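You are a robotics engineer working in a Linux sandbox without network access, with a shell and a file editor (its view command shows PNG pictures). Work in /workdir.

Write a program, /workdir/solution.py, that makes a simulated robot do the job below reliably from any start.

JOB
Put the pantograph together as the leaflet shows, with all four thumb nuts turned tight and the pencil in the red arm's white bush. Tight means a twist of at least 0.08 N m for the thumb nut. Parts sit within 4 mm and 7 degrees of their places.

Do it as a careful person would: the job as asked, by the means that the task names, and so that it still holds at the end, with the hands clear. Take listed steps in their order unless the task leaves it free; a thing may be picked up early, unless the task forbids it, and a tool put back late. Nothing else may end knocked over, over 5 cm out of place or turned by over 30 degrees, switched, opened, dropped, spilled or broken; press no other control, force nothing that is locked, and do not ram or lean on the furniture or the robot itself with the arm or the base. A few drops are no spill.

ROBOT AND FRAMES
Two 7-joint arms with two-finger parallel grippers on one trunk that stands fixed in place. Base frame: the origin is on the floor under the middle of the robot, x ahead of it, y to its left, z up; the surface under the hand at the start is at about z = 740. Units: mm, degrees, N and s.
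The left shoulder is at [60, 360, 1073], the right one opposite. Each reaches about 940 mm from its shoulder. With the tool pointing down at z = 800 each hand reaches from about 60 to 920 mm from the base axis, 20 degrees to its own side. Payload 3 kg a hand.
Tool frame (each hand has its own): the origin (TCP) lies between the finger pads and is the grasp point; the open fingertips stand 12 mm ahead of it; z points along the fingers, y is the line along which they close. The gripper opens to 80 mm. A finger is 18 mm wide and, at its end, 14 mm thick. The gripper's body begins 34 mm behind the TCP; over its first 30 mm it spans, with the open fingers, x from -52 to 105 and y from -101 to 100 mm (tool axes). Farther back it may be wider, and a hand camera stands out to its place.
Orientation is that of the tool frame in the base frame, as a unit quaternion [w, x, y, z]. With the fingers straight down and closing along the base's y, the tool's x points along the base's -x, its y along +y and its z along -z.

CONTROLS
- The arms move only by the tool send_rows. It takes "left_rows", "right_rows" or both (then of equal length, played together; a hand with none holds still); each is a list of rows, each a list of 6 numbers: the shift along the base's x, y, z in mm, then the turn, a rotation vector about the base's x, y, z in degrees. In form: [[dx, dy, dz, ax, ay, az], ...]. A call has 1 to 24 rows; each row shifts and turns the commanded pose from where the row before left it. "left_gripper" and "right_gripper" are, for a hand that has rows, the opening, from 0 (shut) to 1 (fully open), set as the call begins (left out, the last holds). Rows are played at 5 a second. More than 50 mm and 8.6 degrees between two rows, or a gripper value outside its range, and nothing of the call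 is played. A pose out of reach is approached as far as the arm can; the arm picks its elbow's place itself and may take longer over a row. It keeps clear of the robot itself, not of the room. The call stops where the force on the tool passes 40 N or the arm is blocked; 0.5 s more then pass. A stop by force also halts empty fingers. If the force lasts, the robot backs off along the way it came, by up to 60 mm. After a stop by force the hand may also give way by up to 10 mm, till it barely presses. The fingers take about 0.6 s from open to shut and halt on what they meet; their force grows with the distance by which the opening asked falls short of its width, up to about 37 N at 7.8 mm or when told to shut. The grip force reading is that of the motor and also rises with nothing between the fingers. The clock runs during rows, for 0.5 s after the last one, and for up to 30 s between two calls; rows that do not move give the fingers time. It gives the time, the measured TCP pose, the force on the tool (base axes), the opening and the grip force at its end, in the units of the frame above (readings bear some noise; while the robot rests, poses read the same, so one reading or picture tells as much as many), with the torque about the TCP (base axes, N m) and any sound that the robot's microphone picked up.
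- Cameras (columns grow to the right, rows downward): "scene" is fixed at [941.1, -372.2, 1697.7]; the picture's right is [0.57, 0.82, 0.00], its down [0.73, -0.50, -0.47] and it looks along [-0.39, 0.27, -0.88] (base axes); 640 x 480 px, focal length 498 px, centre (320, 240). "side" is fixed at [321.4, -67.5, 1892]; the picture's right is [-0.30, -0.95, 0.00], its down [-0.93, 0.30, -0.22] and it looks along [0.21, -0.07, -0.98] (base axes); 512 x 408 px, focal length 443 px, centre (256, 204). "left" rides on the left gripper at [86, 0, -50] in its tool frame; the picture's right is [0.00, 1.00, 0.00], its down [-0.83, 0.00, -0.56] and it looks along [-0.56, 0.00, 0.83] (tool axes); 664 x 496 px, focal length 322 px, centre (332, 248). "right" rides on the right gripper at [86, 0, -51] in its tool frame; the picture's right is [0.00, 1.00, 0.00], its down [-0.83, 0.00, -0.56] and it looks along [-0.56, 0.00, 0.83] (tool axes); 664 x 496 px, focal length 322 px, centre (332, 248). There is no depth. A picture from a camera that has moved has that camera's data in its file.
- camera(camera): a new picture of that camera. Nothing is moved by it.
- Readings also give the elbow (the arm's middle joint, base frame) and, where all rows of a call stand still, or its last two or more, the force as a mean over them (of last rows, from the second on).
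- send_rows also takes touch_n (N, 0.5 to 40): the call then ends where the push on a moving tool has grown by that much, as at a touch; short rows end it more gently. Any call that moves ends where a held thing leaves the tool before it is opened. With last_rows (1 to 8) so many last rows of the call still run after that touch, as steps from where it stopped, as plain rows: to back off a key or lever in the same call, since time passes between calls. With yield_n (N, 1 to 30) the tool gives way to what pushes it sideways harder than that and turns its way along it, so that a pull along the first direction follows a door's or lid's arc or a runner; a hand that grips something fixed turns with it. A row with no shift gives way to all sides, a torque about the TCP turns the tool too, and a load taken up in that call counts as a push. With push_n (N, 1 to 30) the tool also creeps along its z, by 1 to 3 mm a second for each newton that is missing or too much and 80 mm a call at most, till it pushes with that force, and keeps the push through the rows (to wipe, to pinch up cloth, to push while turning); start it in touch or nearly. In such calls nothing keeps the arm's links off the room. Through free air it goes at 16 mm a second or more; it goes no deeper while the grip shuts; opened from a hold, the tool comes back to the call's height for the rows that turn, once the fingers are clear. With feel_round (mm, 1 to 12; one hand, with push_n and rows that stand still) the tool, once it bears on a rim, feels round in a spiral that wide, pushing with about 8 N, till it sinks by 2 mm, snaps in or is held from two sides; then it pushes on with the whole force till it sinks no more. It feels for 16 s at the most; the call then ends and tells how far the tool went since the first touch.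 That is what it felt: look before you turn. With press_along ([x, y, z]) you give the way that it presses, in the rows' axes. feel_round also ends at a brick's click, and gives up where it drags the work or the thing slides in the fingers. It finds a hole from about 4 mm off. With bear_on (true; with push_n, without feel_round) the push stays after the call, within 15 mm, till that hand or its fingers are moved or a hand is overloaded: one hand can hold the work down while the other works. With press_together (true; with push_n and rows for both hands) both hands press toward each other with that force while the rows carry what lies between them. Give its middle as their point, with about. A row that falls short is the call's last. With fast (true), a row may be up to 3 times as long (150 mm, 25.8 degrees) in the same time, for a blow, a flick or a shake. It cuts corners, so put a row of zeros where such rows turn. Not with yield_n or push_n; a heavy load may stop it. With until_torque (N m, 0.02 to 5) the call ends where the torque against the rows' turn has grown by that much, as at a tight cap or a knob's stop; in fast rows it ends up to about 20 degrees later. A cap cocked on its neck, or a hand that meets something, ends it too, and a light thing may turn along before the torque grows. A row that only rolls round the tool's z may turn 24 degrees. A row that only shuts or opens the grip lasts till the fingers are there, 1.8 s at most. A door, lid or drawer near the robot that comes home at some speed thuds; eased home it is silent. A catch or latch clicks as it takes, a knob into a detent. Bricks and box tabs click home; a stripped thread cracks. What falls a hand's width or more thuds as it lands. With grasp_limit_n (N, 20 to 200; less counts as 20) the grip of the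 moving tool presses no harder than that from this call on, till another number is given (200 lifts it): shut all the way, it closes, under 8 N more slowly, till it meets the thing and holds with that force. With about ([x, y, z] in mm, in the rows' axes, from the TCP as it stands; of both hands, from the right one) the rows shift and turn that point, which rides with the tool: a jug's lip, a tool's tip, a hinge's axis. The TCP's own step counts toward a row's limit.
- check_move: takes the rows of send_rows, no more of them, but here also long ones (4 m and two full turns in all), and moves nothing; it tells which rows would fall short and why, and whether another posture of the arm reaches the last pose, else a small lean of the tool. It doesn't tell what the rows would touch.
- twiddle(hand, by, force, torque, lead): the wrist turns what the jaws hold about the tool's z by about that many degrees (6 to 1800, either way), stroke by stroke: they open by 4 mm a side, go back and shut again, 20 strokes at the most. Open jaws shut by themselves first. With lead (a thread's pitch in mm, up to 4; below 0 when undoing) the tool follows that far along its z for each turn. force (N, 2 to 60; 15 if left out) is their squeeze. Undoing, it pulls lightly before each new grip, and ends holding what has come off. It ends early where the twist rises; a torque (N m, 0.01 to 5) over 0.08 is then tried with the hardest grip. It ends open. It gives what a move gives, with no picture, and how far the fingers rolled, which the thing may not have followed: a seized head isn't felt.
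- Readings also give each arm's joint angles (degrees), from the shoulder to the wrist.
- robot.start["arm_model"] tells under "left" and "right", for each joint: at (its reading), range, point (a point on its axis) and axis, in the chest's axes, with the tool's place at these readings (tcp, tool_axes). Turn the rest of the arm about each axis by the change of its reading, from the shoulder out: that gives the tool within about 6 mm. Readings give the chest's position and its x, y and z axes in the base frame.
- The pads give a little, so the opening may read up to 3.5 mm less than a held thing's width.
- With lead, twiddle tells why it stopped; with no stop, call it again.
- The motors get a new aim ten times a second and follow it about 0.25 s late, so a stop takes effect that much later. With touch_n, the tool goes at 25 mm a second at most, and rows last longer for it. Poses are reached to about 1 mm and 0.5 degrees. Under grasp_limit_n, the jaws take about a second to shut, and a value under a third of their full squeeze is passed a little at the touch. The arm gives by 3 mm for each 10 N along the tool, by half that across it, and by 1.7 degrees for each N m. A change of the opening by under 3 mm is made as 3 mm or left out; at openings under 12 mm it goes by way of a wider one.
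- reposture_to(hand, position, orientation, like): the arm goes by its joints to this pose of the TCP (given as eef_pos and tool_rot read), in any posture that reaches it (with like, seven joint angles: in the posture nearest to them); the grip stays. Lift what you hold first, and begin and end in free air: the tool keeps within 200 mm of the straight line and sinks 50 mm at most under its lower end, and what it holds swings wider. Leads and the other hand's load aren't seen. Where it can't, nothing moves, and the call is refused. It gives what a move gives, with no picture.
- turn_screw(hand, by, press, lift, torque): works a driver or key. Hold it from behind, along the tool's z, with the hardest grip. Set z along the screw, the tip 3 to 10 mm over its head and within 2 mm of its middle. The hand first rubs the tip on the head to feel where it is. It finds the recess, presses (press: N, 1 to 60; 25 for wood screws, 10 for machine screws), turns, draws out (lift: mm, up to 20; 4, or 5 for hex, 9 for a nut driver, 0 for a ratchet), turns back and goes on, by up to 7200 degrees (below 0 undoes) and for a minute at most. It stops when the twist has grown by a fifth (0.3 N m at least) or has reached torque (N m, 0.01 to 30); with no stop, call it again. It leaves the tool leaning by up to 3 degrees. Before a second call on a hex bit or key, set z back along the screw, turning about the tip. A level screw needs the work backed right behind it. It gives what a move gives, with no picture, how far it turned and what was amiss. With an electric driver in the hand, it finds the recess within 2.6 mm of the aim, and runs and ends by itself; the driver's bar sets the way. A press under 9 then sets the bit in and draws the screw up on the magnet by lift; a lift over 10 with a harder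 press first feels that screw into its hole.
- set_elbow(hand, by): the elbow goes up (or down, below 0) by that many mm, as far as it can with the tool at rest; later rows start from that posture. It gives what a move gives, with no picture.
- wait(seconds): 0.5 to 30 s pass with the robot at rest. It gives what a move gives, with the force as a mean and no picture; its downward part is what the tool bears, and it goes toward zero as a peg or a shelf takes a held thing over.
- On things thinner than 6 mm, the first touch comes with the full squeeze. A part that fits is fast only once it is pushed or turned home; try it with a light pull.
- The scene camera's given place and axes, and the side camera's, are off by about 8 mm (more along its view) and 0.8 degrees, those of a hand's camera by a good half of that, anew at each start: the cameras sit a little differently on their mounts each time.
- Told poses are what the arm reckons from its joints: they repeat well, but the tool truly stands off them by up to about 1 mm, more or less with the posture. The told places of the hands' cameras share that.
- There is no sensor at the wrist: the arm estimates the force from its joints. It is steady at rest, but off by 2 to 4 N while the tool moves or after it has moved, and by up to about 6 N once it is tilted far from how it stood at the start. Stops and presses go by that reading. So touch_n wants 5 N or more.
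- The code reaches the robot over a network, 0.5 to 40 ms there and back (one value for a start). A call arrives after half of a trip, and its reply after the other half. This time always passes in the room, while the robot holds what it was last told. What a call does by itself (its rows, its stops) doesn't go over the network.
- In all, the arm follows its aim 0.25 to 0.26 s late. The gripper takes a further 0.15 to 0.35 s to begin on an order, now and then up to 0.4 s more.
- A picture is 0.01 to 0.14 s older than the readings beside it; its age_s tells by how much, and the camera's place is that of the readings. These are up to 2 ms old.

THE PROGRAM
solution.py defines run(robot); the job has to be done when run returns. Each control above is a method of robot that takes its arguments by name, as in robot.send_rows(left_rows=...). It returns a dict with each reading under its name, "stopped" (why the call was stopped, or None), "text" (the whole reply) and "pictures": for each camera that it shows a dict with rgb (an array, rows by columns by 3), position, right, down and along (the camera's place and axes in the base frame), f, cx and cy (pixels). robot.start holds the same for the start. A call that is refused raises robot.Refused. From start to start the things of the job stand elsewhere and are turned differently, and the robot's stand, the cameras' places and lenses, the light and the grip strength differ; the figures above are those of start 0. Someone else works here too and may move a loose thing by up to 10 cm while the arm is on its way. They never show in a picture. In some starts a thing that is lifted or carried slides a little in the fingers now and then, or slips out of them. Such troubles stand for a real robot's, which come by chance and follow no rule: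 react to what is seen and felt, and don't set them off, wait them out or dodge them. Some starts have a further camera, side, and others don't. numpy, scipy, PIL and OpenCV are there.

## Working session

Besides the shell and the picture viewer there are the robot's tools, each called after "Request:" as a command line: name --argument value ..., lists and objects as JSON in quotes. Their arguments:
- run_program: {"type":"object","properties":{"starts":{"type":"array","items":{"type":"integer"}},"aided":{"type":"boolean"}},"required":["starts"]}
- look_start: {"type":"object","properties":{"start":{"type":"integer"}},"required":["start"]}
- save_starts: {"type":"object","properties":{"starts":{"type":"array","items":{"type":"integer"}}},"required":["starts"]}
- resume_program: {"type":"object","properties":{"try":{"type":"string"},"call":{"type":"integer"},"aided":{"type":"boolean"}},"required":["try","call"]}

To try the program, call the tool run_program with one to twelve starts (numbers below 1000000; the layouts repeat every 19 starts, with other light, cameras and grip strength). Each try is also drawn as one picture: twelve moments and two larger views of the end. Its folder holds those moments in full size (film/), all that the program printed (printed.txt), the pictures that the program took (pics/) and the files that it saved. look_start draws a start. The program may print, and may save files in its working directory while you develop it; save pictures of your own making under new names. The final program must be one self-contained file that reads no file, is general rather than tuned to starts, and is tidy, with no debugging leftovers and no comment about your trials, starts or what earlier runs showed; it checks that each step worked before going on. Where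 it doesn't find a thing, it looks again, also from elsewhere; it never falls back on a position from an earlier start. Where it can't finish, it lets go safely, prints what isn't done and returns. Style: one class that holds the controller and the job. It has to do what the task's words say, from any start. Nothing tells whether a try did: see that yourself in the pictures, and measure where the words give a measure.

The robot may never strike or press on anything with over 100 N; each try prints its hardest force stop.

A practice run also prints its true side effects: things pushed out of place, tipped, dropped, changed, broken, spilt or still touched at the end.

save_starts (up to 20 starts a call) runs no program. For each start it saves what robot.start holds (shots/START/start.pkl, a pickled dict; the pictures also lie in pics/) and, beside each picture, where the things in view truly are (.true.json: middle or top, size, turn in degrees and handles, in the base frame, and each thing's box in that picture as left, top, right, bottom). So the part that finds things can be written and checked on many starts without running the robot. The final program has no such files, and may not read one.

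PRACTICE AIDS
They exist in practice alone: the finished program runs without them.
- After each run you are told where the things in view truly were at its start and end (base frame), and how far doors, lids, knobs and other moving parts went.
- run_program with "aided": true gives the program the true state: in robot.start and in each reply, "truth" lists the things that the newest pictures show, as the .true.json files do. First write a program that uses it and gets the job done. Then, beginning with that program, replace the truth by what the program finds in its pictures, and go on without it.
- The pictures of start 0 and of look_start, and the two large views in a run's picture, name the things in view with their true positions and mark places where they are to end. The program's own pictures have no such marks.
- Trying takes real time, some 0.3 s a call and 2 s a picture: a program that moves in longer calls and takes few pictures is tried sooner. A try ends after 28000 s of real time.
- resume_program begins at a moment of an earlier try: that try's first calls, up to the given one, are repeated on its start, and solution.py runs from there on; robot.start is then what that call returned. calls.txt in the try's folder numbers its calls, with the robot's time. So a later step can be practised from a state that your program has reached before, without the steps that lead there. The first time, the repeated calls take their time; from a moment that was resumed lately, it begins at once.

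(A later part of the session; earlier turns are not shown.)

Request:
run_program --starts '[76,78,79,80,83,84,88,89,91,94]'

```text
start 76: the program ran to its end; ended at 1682 s after 509 calls; force stops 0; side effects: none; picture: runs/016_start76/film.png
truly, at the start (base frame, mm): joint stud middle [747.0, -437.0, 763.0], turned -176.0 degrees; joint stud middle [628.0, -220.0, 763.0], turned -92.0 degrees; joint stud middle [475.0, -250.0, 763.0], turned -24.0 degrees; joint stud middle [383.0, -255.0, 763.0], turned -25.0 degrees; long plain arm middle [531.0, 375.0, 758.0], turned -1.0 degrees; short arm middle [531.0, 331.0, 758.0], turned -1.0 degrees; short arm middle [530.0, 243.0, 758.0], turned -1.0 degrees; long red arm middle [530.0, 287.0, 758.0], turned -1.0 degrees; weighted pencil middle [698.0, -79.0, 748.0], turned -153.0 degrees; thumb nut middle [417.0, -407.0, 747.0], turned 141.0 degrees; thumb nut middle [480.0, -430.0, 747.0], turned 163.0 degrees; thumb nut middle [524.0, -328.0, 747.0], turned -147.0 degrees; thumb nut middle [695.0, -278.0, 747.0], turned -57.0 degrees; arm rest middle [530.0, 309.0, 747.0], turned -91.0 degrees; stud holder middle [613.0, -345.0, 756.0], turned -90.0 degrees
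truly, at the end (base frame, mm): joint stud middle [660.0, -20.0, 768.0], turned 178.0 degrees; joint stud middle [513.0, -20.0, 768.0], turned -91.0 degrees; joint stud middle [586.0, 55.0, 768.0], turned -2.0 degrees; joint stud middle [587.0, -95.0, 768.0], turned -2.0 degrees; long plain arm middle [587.0, 56.0, 770.0], turned -45.0 degrees; short arm middle [550.0, 18.0, 777.0], turned -135.0 degrees; short arm middle [550.0, -57.0, 769.0], turned -45.0 degrees; long red arm middle [587.0, -95.0, 777.0], turned -135.0 degrees; weighted pencil middle [698.0, -79.0, 748.0], turned -153.0 degrees; thumb nut middle [513.0, -20.0, 787.0], turned -144.0 degrees; thumb nut middle [586.0, 55.0, 787.0], turned -125.0 degrees; thumb nut middle [587.0, -95.0, 787.0], turned -88.0 degrees; thumb nut middle [660.0, -20.0, 787.0], turned -1.0 degrees; arm rest middle [530.0, 309.0, 747.0], turned -91.0 degrees; stud holder middle [613.0, -345.0, 756.0], turned -90.0 degrees
[480] the pencil in the bush: no pencil can be gripped
[484] the pencil in the bush: no pencil can be gripped
[488] the pencil in the bush: no pencil can be gripped
[492] the pencil in the bush: no pencil can be gripped
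[496] the pencil in the bush: no pencil can be gripped
[500] the pencil in the bush: no pencil can be gripped
[504] the pencil in the bush: no pencil can be gripped
[508] the pencil in the bush: no pencil can be gripped
[509] Not done: the pencil in the bush
[509] pictures 63 calls 509 real 2723

start 78: the program ran to its end; ended at 1777 s after 556 calls; force stops 0; side effects: none; picture: runs/016_start78/film.png
truly, at the start (base frame, mm): joint stud middle [464.0, -41.0, 763.0], turned 106.0 degrees; joint stud middle [757.0, -95.0, 763.0], turned 32.0 degrees; joint stud middle [869.0, -243.0, 763.0], turned 122.0 degrees; joint stud middle [656.0, -295.0, 763.0], turned -99.0 degrees; long plain arm middle [720.0, 516.0, 758.0], turned -22.0 degrees; short arm middle [704.0, 475.0, 758.0], turned -22.0 degrees; short arm middle [671.0, 393.0, 758.0], turned -22.0 degrees; long red arm middle [687.0, 434.0, 758.0], turned -22.0 degrees; weighted pencil middle [657.0, -103.0, 748.0], turned -66.0 degrees; thumb nut middle [577.0, -313.0, 747.0], turned -155.0 degrees; thumb nut middle [482.0, -213.0, 747.0], turned 48.0 degrees; thumb nut middle [528.0, -111.0, 747.0], turned 174.0 degrees; thumb nut middle [604.0, -168.0, 747.0], turned 180.0 degrees; stud holder middle [713.0, -195.0, 756.0], turned -90.0 degrees; arm rest middle [695.0, 455.0, 747.0], turned -112.0 degrees; leaflet middle [926.0, 61.0, 873.0], turned -92.0 degrees
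truly, at the end (base frame, mm): joint stud middle [760.0, 131.0, 768.0], turned 90.0 degrees; joint stud middle [686.0, 55.0, 768.0], turned -1.0 degrees; joint stud middle [613.0, 130.0, 768.0], turned 89.0 degrees; long plain arm middle [687.0, 205.0, 770.0], turned -45.0 degrees; short arm middle [650.0, 168.0, 777.0], turned 45.0 degrees; short arm middle [650.0, 93.0, 769.0], turned -45.0 degrees; long red arm middle [686.0, 55.0, 777.0], turned -134.0 degrees; weighted pencil middle [613.0, -22.0, 784.0], turned 63.0 degrees; thumb nut middle [613.0, 130.0, 787.0], turned -97.0 degrees; thumb nut middle [686.0, 205.0, 787.0], turned 45.0 degrees; thumb nut middle [760.0, 130.0, 787.0], turned 174.0 degrees; thumb nut middle [686.0, 55.0, 787.0], turned -137.0 degrees; arm rest middle [695.0, 455.0, 747.0], turned -112.0 degrees; stud holder middle [713.0, -195.0, 756.0], turned -90.0 degrees
[556] pictures 58 calls 556 real 2842

start 79: the program ran to its end; ended at 1704 s after 520 calls; force stops 0; side effects: none; picture: runs/016_start79/film.png
truly, at the start (base frame, mm): joint stud middle [594.0, -158.0, 763.0], turned 131.0 degrees; joint stud middle [310.0, -352.0, 763.0], turned -147.0 degrees; joint stud middle [626.0, -291.0, 763.0], turned 142.0 degrees; joint stud middle [319.0, -158.0, 763.0], turned 44.0 degrees; long plain arm middle [557.0, 491.0, 758.0], turned -32.0 degrees; short arm middle [534.0, 453.0, 758.0], turned -32.0 degrees; short arm middle [488.0, 378.0, 758.0], turned -32.0 degrees; long red arm middle [511.0, 416.0, 758.0], turned -32.0 degrees; weighted pencil middle [321.0, -409.0, 748.0], turned 104.0 degrees; thumb nut middle [367.0, -329.0, 747.0], turned -62.0 degrees; thumb nut middle [289.0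, -273.0, 747.0], turned -170.0 degrees; thumb nut middle [602.0, 51.0, 747.0], turned -90.0 degrees; thumb nut middle [415.0, -171.0, 747.0], turned 136.0 degrees; leaflet middle [773.0, 47.0, 873.0], turned -96.0 degrees; stud holder middle [513.0, -245.0, 756.0], turned -90.0 degrees; arm rest middle [522.0, 435.0, 747.0], turned -122.0 degrees
truly, at the end (base frame, mm): joint stud middle [487.0, 155.0, 768.0], turned 88.0 degrees; joint stud middle [413.0, 80.0, 768.0], turned 178.0 degrees; joint stud middle [560.0, 80.0, 768.0], turned 179.0 degrees; joint stud middle [486.0, 5.0, 768.0], turned -1.0 degrees; long plain arm middle [487.0, 155.0, 770.0], turned -45.0 degrees; short arm middle [451.0, 117.0, 777.0], turned -134.0 degrees; short arm middle [450.0, 42.0, 769.0], turned -46.0 degrees; long red arm middle [486.0, 5.0, 777.0], turned -134.0 degrees; weighted pencil middle [414.0, -70.0, 784.0], turned 173.0 degrees; thumb nut middle [413.0, 80.0, 787.0], turned -66.0 degrees; thumb nut middle [486.0, 5.0, 787.0], turned -171.0 degrees; thumb nut middle [487.0, 155.0, 787.0], turned -92.0 degrees; thumb nut middle [560.0, 80.0, 787.0], turned -151.0 degrees; arm rest middle [522.0, 435.0, 747.0], turned -122.0 degrees; stud holder middle [513.0, -245.0, 756.0], turned -90.0 degrees
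[520] pictures 54 calls 520 real 2731

start 80: the program ran to its end; ended at 1981 s after 651 calls; force stops 0; side effects: none; picture: runs/016_start80/film.png
truly, at the start (base frame, mm): joint stud middle [488.0, -318.0, 763.0], turned 16.0 degrees; joint stud middle [583.0, -479.0, 763.0], turned -60.0 degrees; joint stud middle [458.0, -451.0, 763.0], turned 26.0 degrees; joint stud middle [342.0, -352.0, 763.0], turned -87.0 degrees; long plain arm middle [578.0, 367.0, 758.0], turned -22.0 degrees; short arm middle [561.0, 327.0, 758.0], turned -22.0 degrees; short arm middle [527.0, 245.0, 758.0], turned -22.0 degrees; long red arm middle [544.0, 286.0, 758.0], turned -22.0 degrees; weighted pencil middle [512.0, -224.0, 748.0], turned -122.0 degrees; thumb nut middle [411.0, -367.0, 747.0], turned -88.0 degrees; thumb nut middle [415.0, -290.0, 747.0], turned 96.0 degrees; thumb nut middle [344.0, -436.0, 747.0], turned -75.0 degrees; thumb nut middle [392.0, -238.0, 747.0], turned 74.0 degrees; leaflet middle [772.0, -66.0, 873.0], turned -86.0 degrees; stud holder middle [563.0, -345.0, 756.0], turned -90.0 degrees; arm rest middle [552.0, 306.0, 747.0], turned -112.0 degrees
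truly, at the end (base frame, mm): joint stud middle [610.0, -19.0, 768.0], turned 0.0 degrees; joint stud middle [537.0, -95.0, 768.0], turned -91.0 degrees; joint stud middle [537.0, 55.0, 768.0], turned -2.0 degrees; joint stud middle [463.0, -20.0, 768.0], turned -90.0 degrees; long plain arm middle [536.0, 55.0, 770.0], turned -46.0 degrees; short arm middle [500.0, 18.0, 777.0], turned -135.0 degrees; short arm middle [500.0, -56.0, 769.0], turned -45.0 degrees; long red arm middle [537.0, -94.0, 777.0], turned -134.0 degrees; weighted pencil middle [464.0, -169.0, 784.0], turned 169.0 degrees; thumb nut middle [537.0, -95.0, 787.0], turned -30.0 degrees; thumb nut middle [610.0, -19.0, 787.0], turned 162.0 degrees; thumb nut middle [463.0, -20.0, 787.0], turned 5.0 degrees; thumb nut middle [537.0, 55.0, 787.0], turned 71.0 degrees; stud holder middle [563.0, -345.0, 756.0], turned -90.0 degrees; arm rest middle [552.0, 306.0, 747.0], turned -112.0 degrees
[89] the stud in the near pocket: the left hand found no clear way
[94] the stud in the near pocket: the left hand found no clear way
[99] the stud in the near pocket: the left hand found no clear way
[104] the stud in the near pocket: the left hand found no clear way
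[109] the stud in the near pocket: the left hand found no clear way
[114] the stud in the near pocket: the left hand found no clear way
[447] the thumb nut on the near stud: the fingers did not close on the nut
[533] the pencil in the bush: the pencil slipped out of the fingers
[591] the pencil in the bush: no pencil was seen clearly
[651] pictures 97 calls 651 real 3043

start 83: the program ran to its end; ended at 5539 s after 1916 calls; force stops 195, the hardest at 56 N; side effects: none; picture: runs/016_start83/film.png
truly, at the start (base frame, mm): joint stud middle [697.0, -104.0, 763.0], turned 116.0 degrees; joint stud middle [378.0, -97.0, 763.0], turned 53.0 degrees; joint stud middle [702.0, -319.0, 763.0], turned -173.0 degrees; joint stud middle [464.0, -218.0, 763.0], turned -76.0 degrees; long plain arm middle [565.0, 514.0, 758.0], turned -2.0 degrees; short arm middle [563.0, 470.0, 758.0], turned -2.0 degrees; short arm middle [560.0, 382.0, 758.0], turned -2.0 degrees; long red arm middle [562.0, 426.0, 758.0], turned -2.0 degrees; weighted pencil middle [575.0, -366.0, 748.0], turned -179.0 degrees; thumb nut middle [523.0, -184.0, 747.0], turned 141.0 degrees; thumb nut middle [514.0, -112.0, 747.0], turned -42.0 degrees; thumb nut middle [693.0, -6.0, 747.0], turned 14.0 degrees; thumb nut middle [450.0, -106.0, 747.0], turned 60.0 degrees; stud holder middle [613.0, -195.0, 756.0], turned -90.0 degrees; leaflet middle [826.0, 123.0, 873.0], turned -91.0 degrees; arm rest middle [563.0, 448.0, 747.0], turned -92.0 degrees
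truly, at the end (base frame, mm): joint stud middle [513.0, 130.0, 768.0], turned 90.0 degrees; joint stud middle [548.0, -3.0, 777.0], turned 36.0 degrees; joint stud middle [449.0, 33.0, 777.0], turned 176.0 degrees; joint stud middle [511.0, 96.0, 777.0], turned 167.0 degrees; long plain arm middle [512.0, 95.0, 778.0], turned -70.0 degrees; short arm middle [482.0, 140.0, 785.0], turned -57.0 degrees; short arm middle [460.0, 86.0, 777.0], turned -101.0 degrees; long red arm middle [450.0, 34.0, 786.0], turned 160.0 degrees; weighted pencil middle [575.0, -366.0, 748.0], turned -179.0 degrees; thumb nut middle [511.0, 96.0, 796.0], turned 41.0 degrees; thumb nut middle [428.0, 334.0, 747.0], turned 101.0 degrees; thumb nut middle [449.0, 34.0, 796.0], turned 84.0 degrees; thumb nut middle [548.0, -3.0, 796.0], turned 6.0 degrees; arm rest middle [563.0, 448.0, 747.0], turned -92.0 degrees; stud holder middle [613.0, -195.0, 756.0], turned -90.0 degrees
[374] the thumb nut on the left stud: the nut does not get tight
[791] the thumb nut on the near stud: the nut does not get tight
[912] the thumb nut on the near stud: the nut does not get tight
[1038] the thumb nut on the near stud: the nut does not get tight
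[1292] the thumb nut on the near stud: the nut does not get tight
[1849] the thumb nut on the near stud: the nut does not get tight
[1906] the thumb nut on the near stud: the nut did not go into its place
[1908] the thumb nut on the near stud: the left hand was stopped on its way
[1910] the thumb nut on the near stud: the left hand was stopped on its way
[1916] Not done: the thumb nut on the near stud
[1916] Not done: the pencil in the bush
[1916] pictures 101 calls 1916 real 12576

start 84: the program ran to its end; ended at 160 s after 80 calls; force stops 0; side effects: none; picture: runs/016_start84/film.png
truly, at the start (base frame, mm): joint stud middle [689.0, -402.0, 763.0], turned 90.0 degrees; joint stud middle [487.0, -170.0, 763.0], turned 104.0 degrees; joint stud middle [622.0, -277.0, 763.0], turned 42.0 degrees; joint stud middle [619.0, -156.0, 748.0], turned 23.0 degrees; long plain arm middle [532.0, 435.0, 758.0], turned -5.0 degrees; short arm middle [529.0, 391.0, 758.0], turned -5.0 degrees; short arm middle [522.0, 304.0, 758.0], turned -5.0 degrees; long red arm middle [525.0, 347.0, 758.0], turned -5.0 degrees; weighted pencil middle [724.0, -146.0, 748.0], turned -80.0 degrees; thumb nut middle [538.0, -269.0, 747.0], turned -73.0 degrees; thumb nut middle [845.0, -359.0, 747.0], turned -18.0 degrees; thumb nut middle [575.0, -174.0, 747.0], turned -24.0 degrees; thumb nut middle [918.0, -215.0, 747.0], turned 71.0 degrees; arm rest middle [527.0, 369.0, 747.0], turned -95.0 degrees; stud holder middle [713.0, -245.0, 756.0], turned -90.0 degrees
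truly, at the end (base frame, mm): joint stud middle [689.0, -402.0, 763.0], turned 90.0 degrees; joint stud middle [760.0, 80.0, 768.0], turned 180.0 degrees; joint stud middle [622.0, -277.0, 763.0], turned 42.0 degrees; joint stud middle [541.0, -24.0, 762.0], turned 88.0 degrees; long plain arm middle [532.0, 435.0, 758.0], turned -5.0 degrees; short arm middle [529.0, 391.0, 758.0], turned -5.0 degrees; short arm middle [522.0, 304.0, 758.0], turned -5.0 degrees; long red arm middle [525.0, 347.0, 758.0], turned -5.0 degrees; weighted pencil middle [724.0, -146.0, 748.0], turned -80.0 degrees; thumb nut middle [538.0, -269.0, 747.0], turned -73.0 degrees; thumb nut middle [845.0, -359.0, 747.0], turned -18.0 degrees; thumb nut middle [575.0, -174.0, 747.0], turned -24.0 degrees; thumb nut middle [918.0, -215.0, 747.0], turned 71.0 degrees; arm rest middle [527.0, 369.0, 747.0], turned -95.0 degrees; stud holder middle [713.0, -245.0, 756.0], turned -90.0 degrees
[75] the stud in the left pocket: the stud can't be set down
[75] the stud in the left pocket: the stud can't be set down
[75] the stud in the left pocket: the stud can't be set down
[75] the stud in the left pocket: the stud can't be set down
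[75] the stud in the left pocket: the stud can't be set down
[75] the stud in the left pocket: the stud can't be set down
[75] the stud in the left pocket: the stud can't be set down
[75] the stud in the left pocket: the stud can't be set down
[80] Not done: the stud in the left pocket
[80] Not done: the stud in the right pocket
[80] Not done: the stud in the near pocket
[80] Not done: the long plain arm
[80] Not done: the lower short arm
[80] Not done: the red arm
[80] Not done: the upper short arm
[80] Not done: the thumb nut on the far stud
[80] Not done: the thumb nut on the left stud
[80] Not done: the thumb nut on the right stud
[80] Not done: the thumb nut on the near stud
[80] Not done: the pencil in the bush
[80] pictures 18 calls 80 real 264

start 88: the program ran to its end; ended at 1871 s after 643 calls; force stops 0; side effects: none; picture: runs/016_start88/film.png
truly, at the start (base frame, mm): joint stud middle [392.0, -106.0, 763.0], turned -23.0 degrees; joint stud middle [699.0, -117.0, 763.0], turned 96.0 degrees; joint stud middle [413.0, -152.0, 763.0], turned 167.0 degrees; joint stud middle [367.0, -180.0, 763.0], turned 167.0 degrees; long plain arm middle [668.0, 498.0, 758.0], turned -32.0 degrees; short arm middle [645.0, 461.0, 758.0], turned -32.0 degrees; short arm middle [598.0, 386.0, 758.0], turned -32.0 degrees; long red arm middle [621.0, 423.0, 758.0], turned -32.0 degrees; weighted pencil middle [511.0, -269.0, 748.0], turned -123.0 degrees; thumb nut middle [512.0, -121.0, 747.0], turned -132.0 degrees; thumb nut middle [500.0, -328.0, 747.0], turned -87.0 degrees; thumb nut middle [804.0, -158.0, 747.0], turned 73.0 degrees; thumb nut middle [457.0, -235.0, 747.0], turned 9.0 degrees; stud holder middle [613.0, -195.0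, 756.0], turned -90.0 degrees; leaflet middle [862.0, 105.0, 873.0], turned -81.0 degrees; arm rest middle [633.0, 442.0, 747.0], turned -122.0 degrees
truly, at the end (base frame, mm): joint stud middle [513.0, 130.0, 768.0], turned 0.0 degrees; joint stud middle [586.0, 55.0, 768.0], turned 90.0 degrees; joint stud middle [660.0, 130.0, 768.0], turned -180.0 degrees; joint stud middle [586.0, 206.0, 768.0], turned -180.0 degrees; long plain arm middle [586.0, 206.0, 769.0], turned -45.0 degrees; short arm middle [548.0, 93.0, 769.0], turned -46.0 degrees; short arm middle [550.0, 168.0, 776.0], turned -134.0 degrees; long red arm middle [587.0, 55.0, 777.0], turned -134.0 degrees; weighted pencil middle [508.0, -275.0, 748.0], turned -121.0 degrees; thumb nut middle [660.0, 130.0, 787.0], turned -133.0 degrees; thumb nut middle [448.0, 36.0, 761.0], turned 97.0 degrees; thumb nut middle [804.0, -158.0, 747.0], turned 73.0 degrees; thumb nut middle [586.0, 206.0, 787.0], turned -8.0 degrees; arm rest middle [633.0, 442.0, 747.0], turned -122.0 degrees; stud holder middle [613.0, -195.0, 756.0], turned -90.0 degrees
[264] the thumb nut on the left stud: the nut slipped out of the fingers
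[406] the thumb nut on the left stud: the nut does not get tight
[447] the thumb nut on the left stud: the nut did not go into its place
[494] the thumb nut on the left stud: the nut did not go into its place
[537] the thumb nut on the left stud: the nut did not go into its place
[577] the thumb nut on the left stud: the nut did not go into its place
[593] the thumb nut on the left stud: the nut slipped out of the fingers
[637] the thumb nut on the left stud: the nut did not go into its place
[643] Not done: the thumb nut on the left stud
[643] Not done: the thumb nut on the right stud
[643] Not done: the thumb nut on the near stud
[643] Not done: the pencil in the bush
[643] pictures 68 calls 643 real 4149

start 89: the program ran to its end; ended at 1684 s after 508 calls; force stops 0; side effects: none; picture: runs/016_start89/film.png
truly, at the start (base frame, mm): joint stud middle [709.0, -38.0, 763.0], turned -21.0 degrees; joint stud middle [771.0, -379.0, 763.0], turned -55.0 degrees; joint stud middle [666.0, -237.0, 763.0], turned -84.0 degrees; joint stud middle [605.0, -236.0, 763.0], turned -119.0 degrees; long plain arm middle [606.0, 349.0, 758.0], turned 15.0 degrees; short arm middle [617.0, 306.0, 758.0], turned 15.0 degrees; short arm middle [640.0, 221.0, 758.0], turned 15.0 degrees; long red arm middle [629.0, 264.0, 758.0], turned 15.0 degrees; weighted pencil middle [504.0, -268.0, 748.0], turned -121.0 degrees; thumb nut middle [513.0, -369.0, 747.0], turned 18.0 degrees; thumb nut middle [518.0, -420.0, 747.0], turned -45.0 degrees; thumb nut middle [443.0, -317.0, 747.0], turned 106.0 degrees; thumb nut middle [559.0, -476.0, 747.0], turned -104.0 degrees; stud holder middle [613.0, -345.0, 756.0], turned -90.0 degrees; arm rest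 middle [623.0, 285.0, 747.0], turned -75.0 degrees
truly, at the end (base frame, mm): joint stud middle [587.0, 55.0, 768.0], turned 0.0 degrees; joint stud middle [660.0, -19.0, 768.0], turned -90.0 degrees; joint stud middle [513.0, -20.0, 768.0], turned -90.0 degrees; joint stud middle [587.0, -95.0, 768.0], turned -92.0 degrees; long plain arm middle [587.0, 55.0, 770.0], turned -46.0 degrees; short arm middle [550.0, -57.0, 769.0], turned -45.0 degrees; short arm middle [550.0, 18.0, 777.0], turned 45.0 degrees; long red arm middle [587.0, -94.0, 777.0], turned -134.0 degrees; weighted pencil middle [513.0, -169.0, 784.0], turned -116.0 degrees; thumb nut middle [587.0, -95.0, 787.0], turned 75.0 degrees; thumb nut middle [587.0, 55.0, 787.0], turned 30.0 degrees; thumb nut middle [660.0, -19.0, 787.0], turned 166.0 degrees; thumb nut middle [513.0, -20.0, 787.0], turned -30.0 degrees; stud holder middle [613.0, -345.0, 756.0], turned -90.0 degrees; arm rest middle [623.0, 285.0, 747.0], turned -75.0 degrees
[508] pictures 53 calls 508 real 2614

start 91: the program ran to its end; ended at 1752 s after 553 calls; force stops 0; side effects: none; picture: runs/016_start91/film.png
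truly, at the start (base frame, mm): joint stud middle [403.0, -239.0, 763.0], turned 85.0 degrees; joint stud middle [463.0, -261.0, 763.0], turned -161.0 degrees; joint stud middle [482.0, -494.0, 763.0], turned -21.0 degrees; joint stud middle [530.0, -242.0, 763.0], turned -107.0 degrees; long plain arm middle [631.0, 331.0, 758.0], turned -24.0 degrees; short arm middle [613.0, 290.0, 758.0], turned -24.0 degrees; short arm middle [578.0, 210.0, 758.0], turned -24.0 degrees; long red arm middle [595.0, 250.0, 758.0], turned -24.0 degrees; weighted pencil middle [330.0, -283.0, 748.0], turned 0.0 degrees; thumb nut middle [324.0, -413.0, 747.0], turned 108.0 degrees; thumb nut middle [353.0, -353.0, 747.0], turned 135.0 degrees; thumb nut middle [735.0, -376.0, 747.0], turned -95.0 degrees; thumb nut middle [445.0, -389.0, 747.0], turned -171.0 degrees; leaflet middle [755.0, -100.0, 873.0], turned -99.0 degrees; stud holder middle [563.0, -345.0, 756.0], turned -90.0 degrees; arm rest middle [604.0, 270.0, 747.0], turned -114.0 degrees
truly, at the end (base frame, mm): joint stud middle [537.0, -95.0, 768.0], turned 88.0 degrees; joint stud middle [537.0, 55.0, 768.0], turned 179.0 degrees; joint stud middle [610.0, -20.0, 768.0], turned -1.0 degrees; joint stud middle [463.0, -20.0, 768.0], turned -90.0 degrees; long plain arm middle [537.0, 55.0, 770.0], turned -45.0 degrees; short arm middle [500.0, 18.0, 777.0], turned -135.0 degrees; short arm middle [500.0, -57.0, 769.0], turned -45.0 degrees; long red arm middle [537.0, -94.0, 777.0], turned -134.0 degrees; weighted pencil middle [463.0, -170.0, 784.0], turned 11.0 degrees; thumb nut middle [463.0, -20.0, 787.0], turned -177.0 degrees; thumb nut middle [537.0, 55.0, 787.0], turned 129.0 degrees; thumb nut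 middle [537.0, -95.0, 787.0], turned -96.0 degrees; thumb nut middle [610.0, -20.0, 787.0], turned -114.0 degrees; stud holder middle [563.0, -345.0, 756.0], turned -90.0 degrees; arm rest middle [604.0, 270.0, 747.0], turned -114.0 degrees
[184] the thumb nut on the far stud: the fingers did not close on the nut
[264] the thumb nut on the left stud: the left hand found no clear way
[541] REPOSTURE [-30.9, -11.1, 12.2, 147.3, 4.0, 43.7, -21.7] None
[553] pictures 60 calls 553 real 2776

start 94: the program ran to its end; ended at 1701 s after 510 calls; force stops 0; side effects: none; picture: runs/016_start94/film.png
truly, at the start (base frame, mm): joint stud middle [374.0, -201.0, 763.0], turned -157.0 degrees; joint stud middle [450.0, -269.0, 763.0], turned -29.0 degrees; joint stud middle [664.0, -66.0, 763.0], turned 91.0 degrees; joint stud middle [336.0, -308.0, 763.0], turned 30.0 degrees; long plain arm middle [436.0, 542.0, 758.0], turned 16.0 degrees; short arm middle [449.0, 500.0, 758.0], turned 16.0 degrees; short arm middle [473.0, 415.0, 758.0], turned 16.0 degrees; long red arm middle [461.0, 457.0, 758.0], turned 16.0 degrees; weighted pencil middle [332.0, -117.0, 748.0], turned 157.0 degrees; thumb nut middle [578.0, -347.0, 747.0], turned 99.0 degrees; thumb nut middle [707.0, -153.0, 747.0], turned 18.0 degrees; thumb nut middle [460.0, -133.0, 747.0], turned 153.0 degrees; leaflet middle [820.0, 201.0, 873.0], turned -79.0 degrees; stud holder middle [563.0, -195.0, 756.0], turned -90.0 degrees
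truly, at the end (base frame, mm): joint stud middle [610.0, 130.0, 768.0], turned 178.0 degrees; joint stud middle [463.0, 130.0, 768.0], turned -2.0 degrees; joint stud middle [536.0, 55.0, 768.0], turned 88.0 degrees; joint stud middle [536.0, 205.0, 768.0], turned -2.0 degrees; long plain arm middle [536.0, 205.0, 770.0], turned -45.0 degrees; short arm middle [500.0, 168.0, 777.0], turned 45.0 degrees; short arm middle [499.0, 93.0, 769.0], turned -45.0 degrees; long red arm middle [536.0, 56.0, 777.0], turned -134.0 degrees; weighted pencil middle [463.0, -20.0, 784.0], turned 165.0 degrees; thumb nut middle [463.0, 130.0, 787.0], turned -173.0 degrees; thumb nut middle [536.0, 55.0, 787.0], turned 90.0 degrees; thumb nut middle [610.0, 130.0, 787.0], turned 150.0 degrees; thumb nut middle [536.0, 205.0, 787.0], turned -135.0 degrees; arm rest middle [455.0, 479.0, 747.0], turned -74.0 degrees; stud holder middle [563.0, -195.0, 756.0], turned -90.0 degrees
[510] pictures 53 calls 510 real 2754
```

```bash
cd /workdir; ls; ls runs; wc -l src/*; cat build.sh; cat sh.sh
```

```text
ba.pkl
ba.py
ba2.py
ba3.py
ba_joint.pkl
ba_view.pkl
build.sh
cal.pkl
collect_tail.py
data.py
dev.py
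dev_tail.py
ed.py
exp_base.py
inj.py
lay.py
layouts.pkl
log_tool.pkl
m2.py
meas.py
mk.py
montage.py
pics
res_pairs.pkl
runs
scen.pkl
set_held.pkl
set_inspect.pkl
set_pairs.pkl
set_placed.pkl
sh.sh
shots
solution.py
src
src_v1
src_v2
start0
t1.py
t10.py
t11.py
t12.py
t13.py
t14.py
t15.py
t16.py
t17.py
t18.py
t19.py
t2.py
t20.py
t21.out
t21.py
t3.py
t4.py
t5.py
t6.py
t7.py
t8.py
t9.py
tr.py
view
vis.py
002_start0
003_start0
004_start0
005_start0
006_start0
007_start0
008_start0
009_start1
010_start21
010_start27
011_start19
011_start20
011_start22
011_start23
011_start24
011_start25
011_start30
011_start32
011_start34
011_start36
012_start17
013_start1
014_start38
014_start40
014_start42
014_start43
014_start44
014_start45
014_start46
014_start48
014_start49
014_start53
014_start54
014_start55
015_start57
015_start59
015_start60
015_start61
015_start64
015_start66
015_start67
015_start69
015_start70
015_start71
015_start72
015_start75
016_start76
016_start78
016_start79
016_start80
016_start83
016_start84
016_start88
016_start89
016_start91
016_start94
  248 src/1_head.py
  353 src/2_vision.py
  190 src/3_motion.py
  282 src/4_world.py
  437 src/5_job.py
 1510 total
#!/bin/sh
cd /workdir; cat src/[1-5]_*.py > solution.py
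[ "$1" = dev ] && { echo "FAST = False" >> solution.py; cat dev_tail.py >> solution.py; }
[ "$1" = fast ] && { echo "FAST = True" >> solution.py; cat dev_tail.py >> solution.py; }
[ -n "$2" ] && cat $2 >> solution.py
python -c "import ast;ast.parse(open('solution.py').read())"; wc -l solution.py
sh () 
{ 
    awk -F'[][]' -v a=$2 -v b=$3 '$2>=a && $2<=b' runs/$1*/log.txt | grep -v "board off" | sed 's/; the commanded pose is now the measured one//; s/stopped in row/row/' | cut -c1-170
}
```

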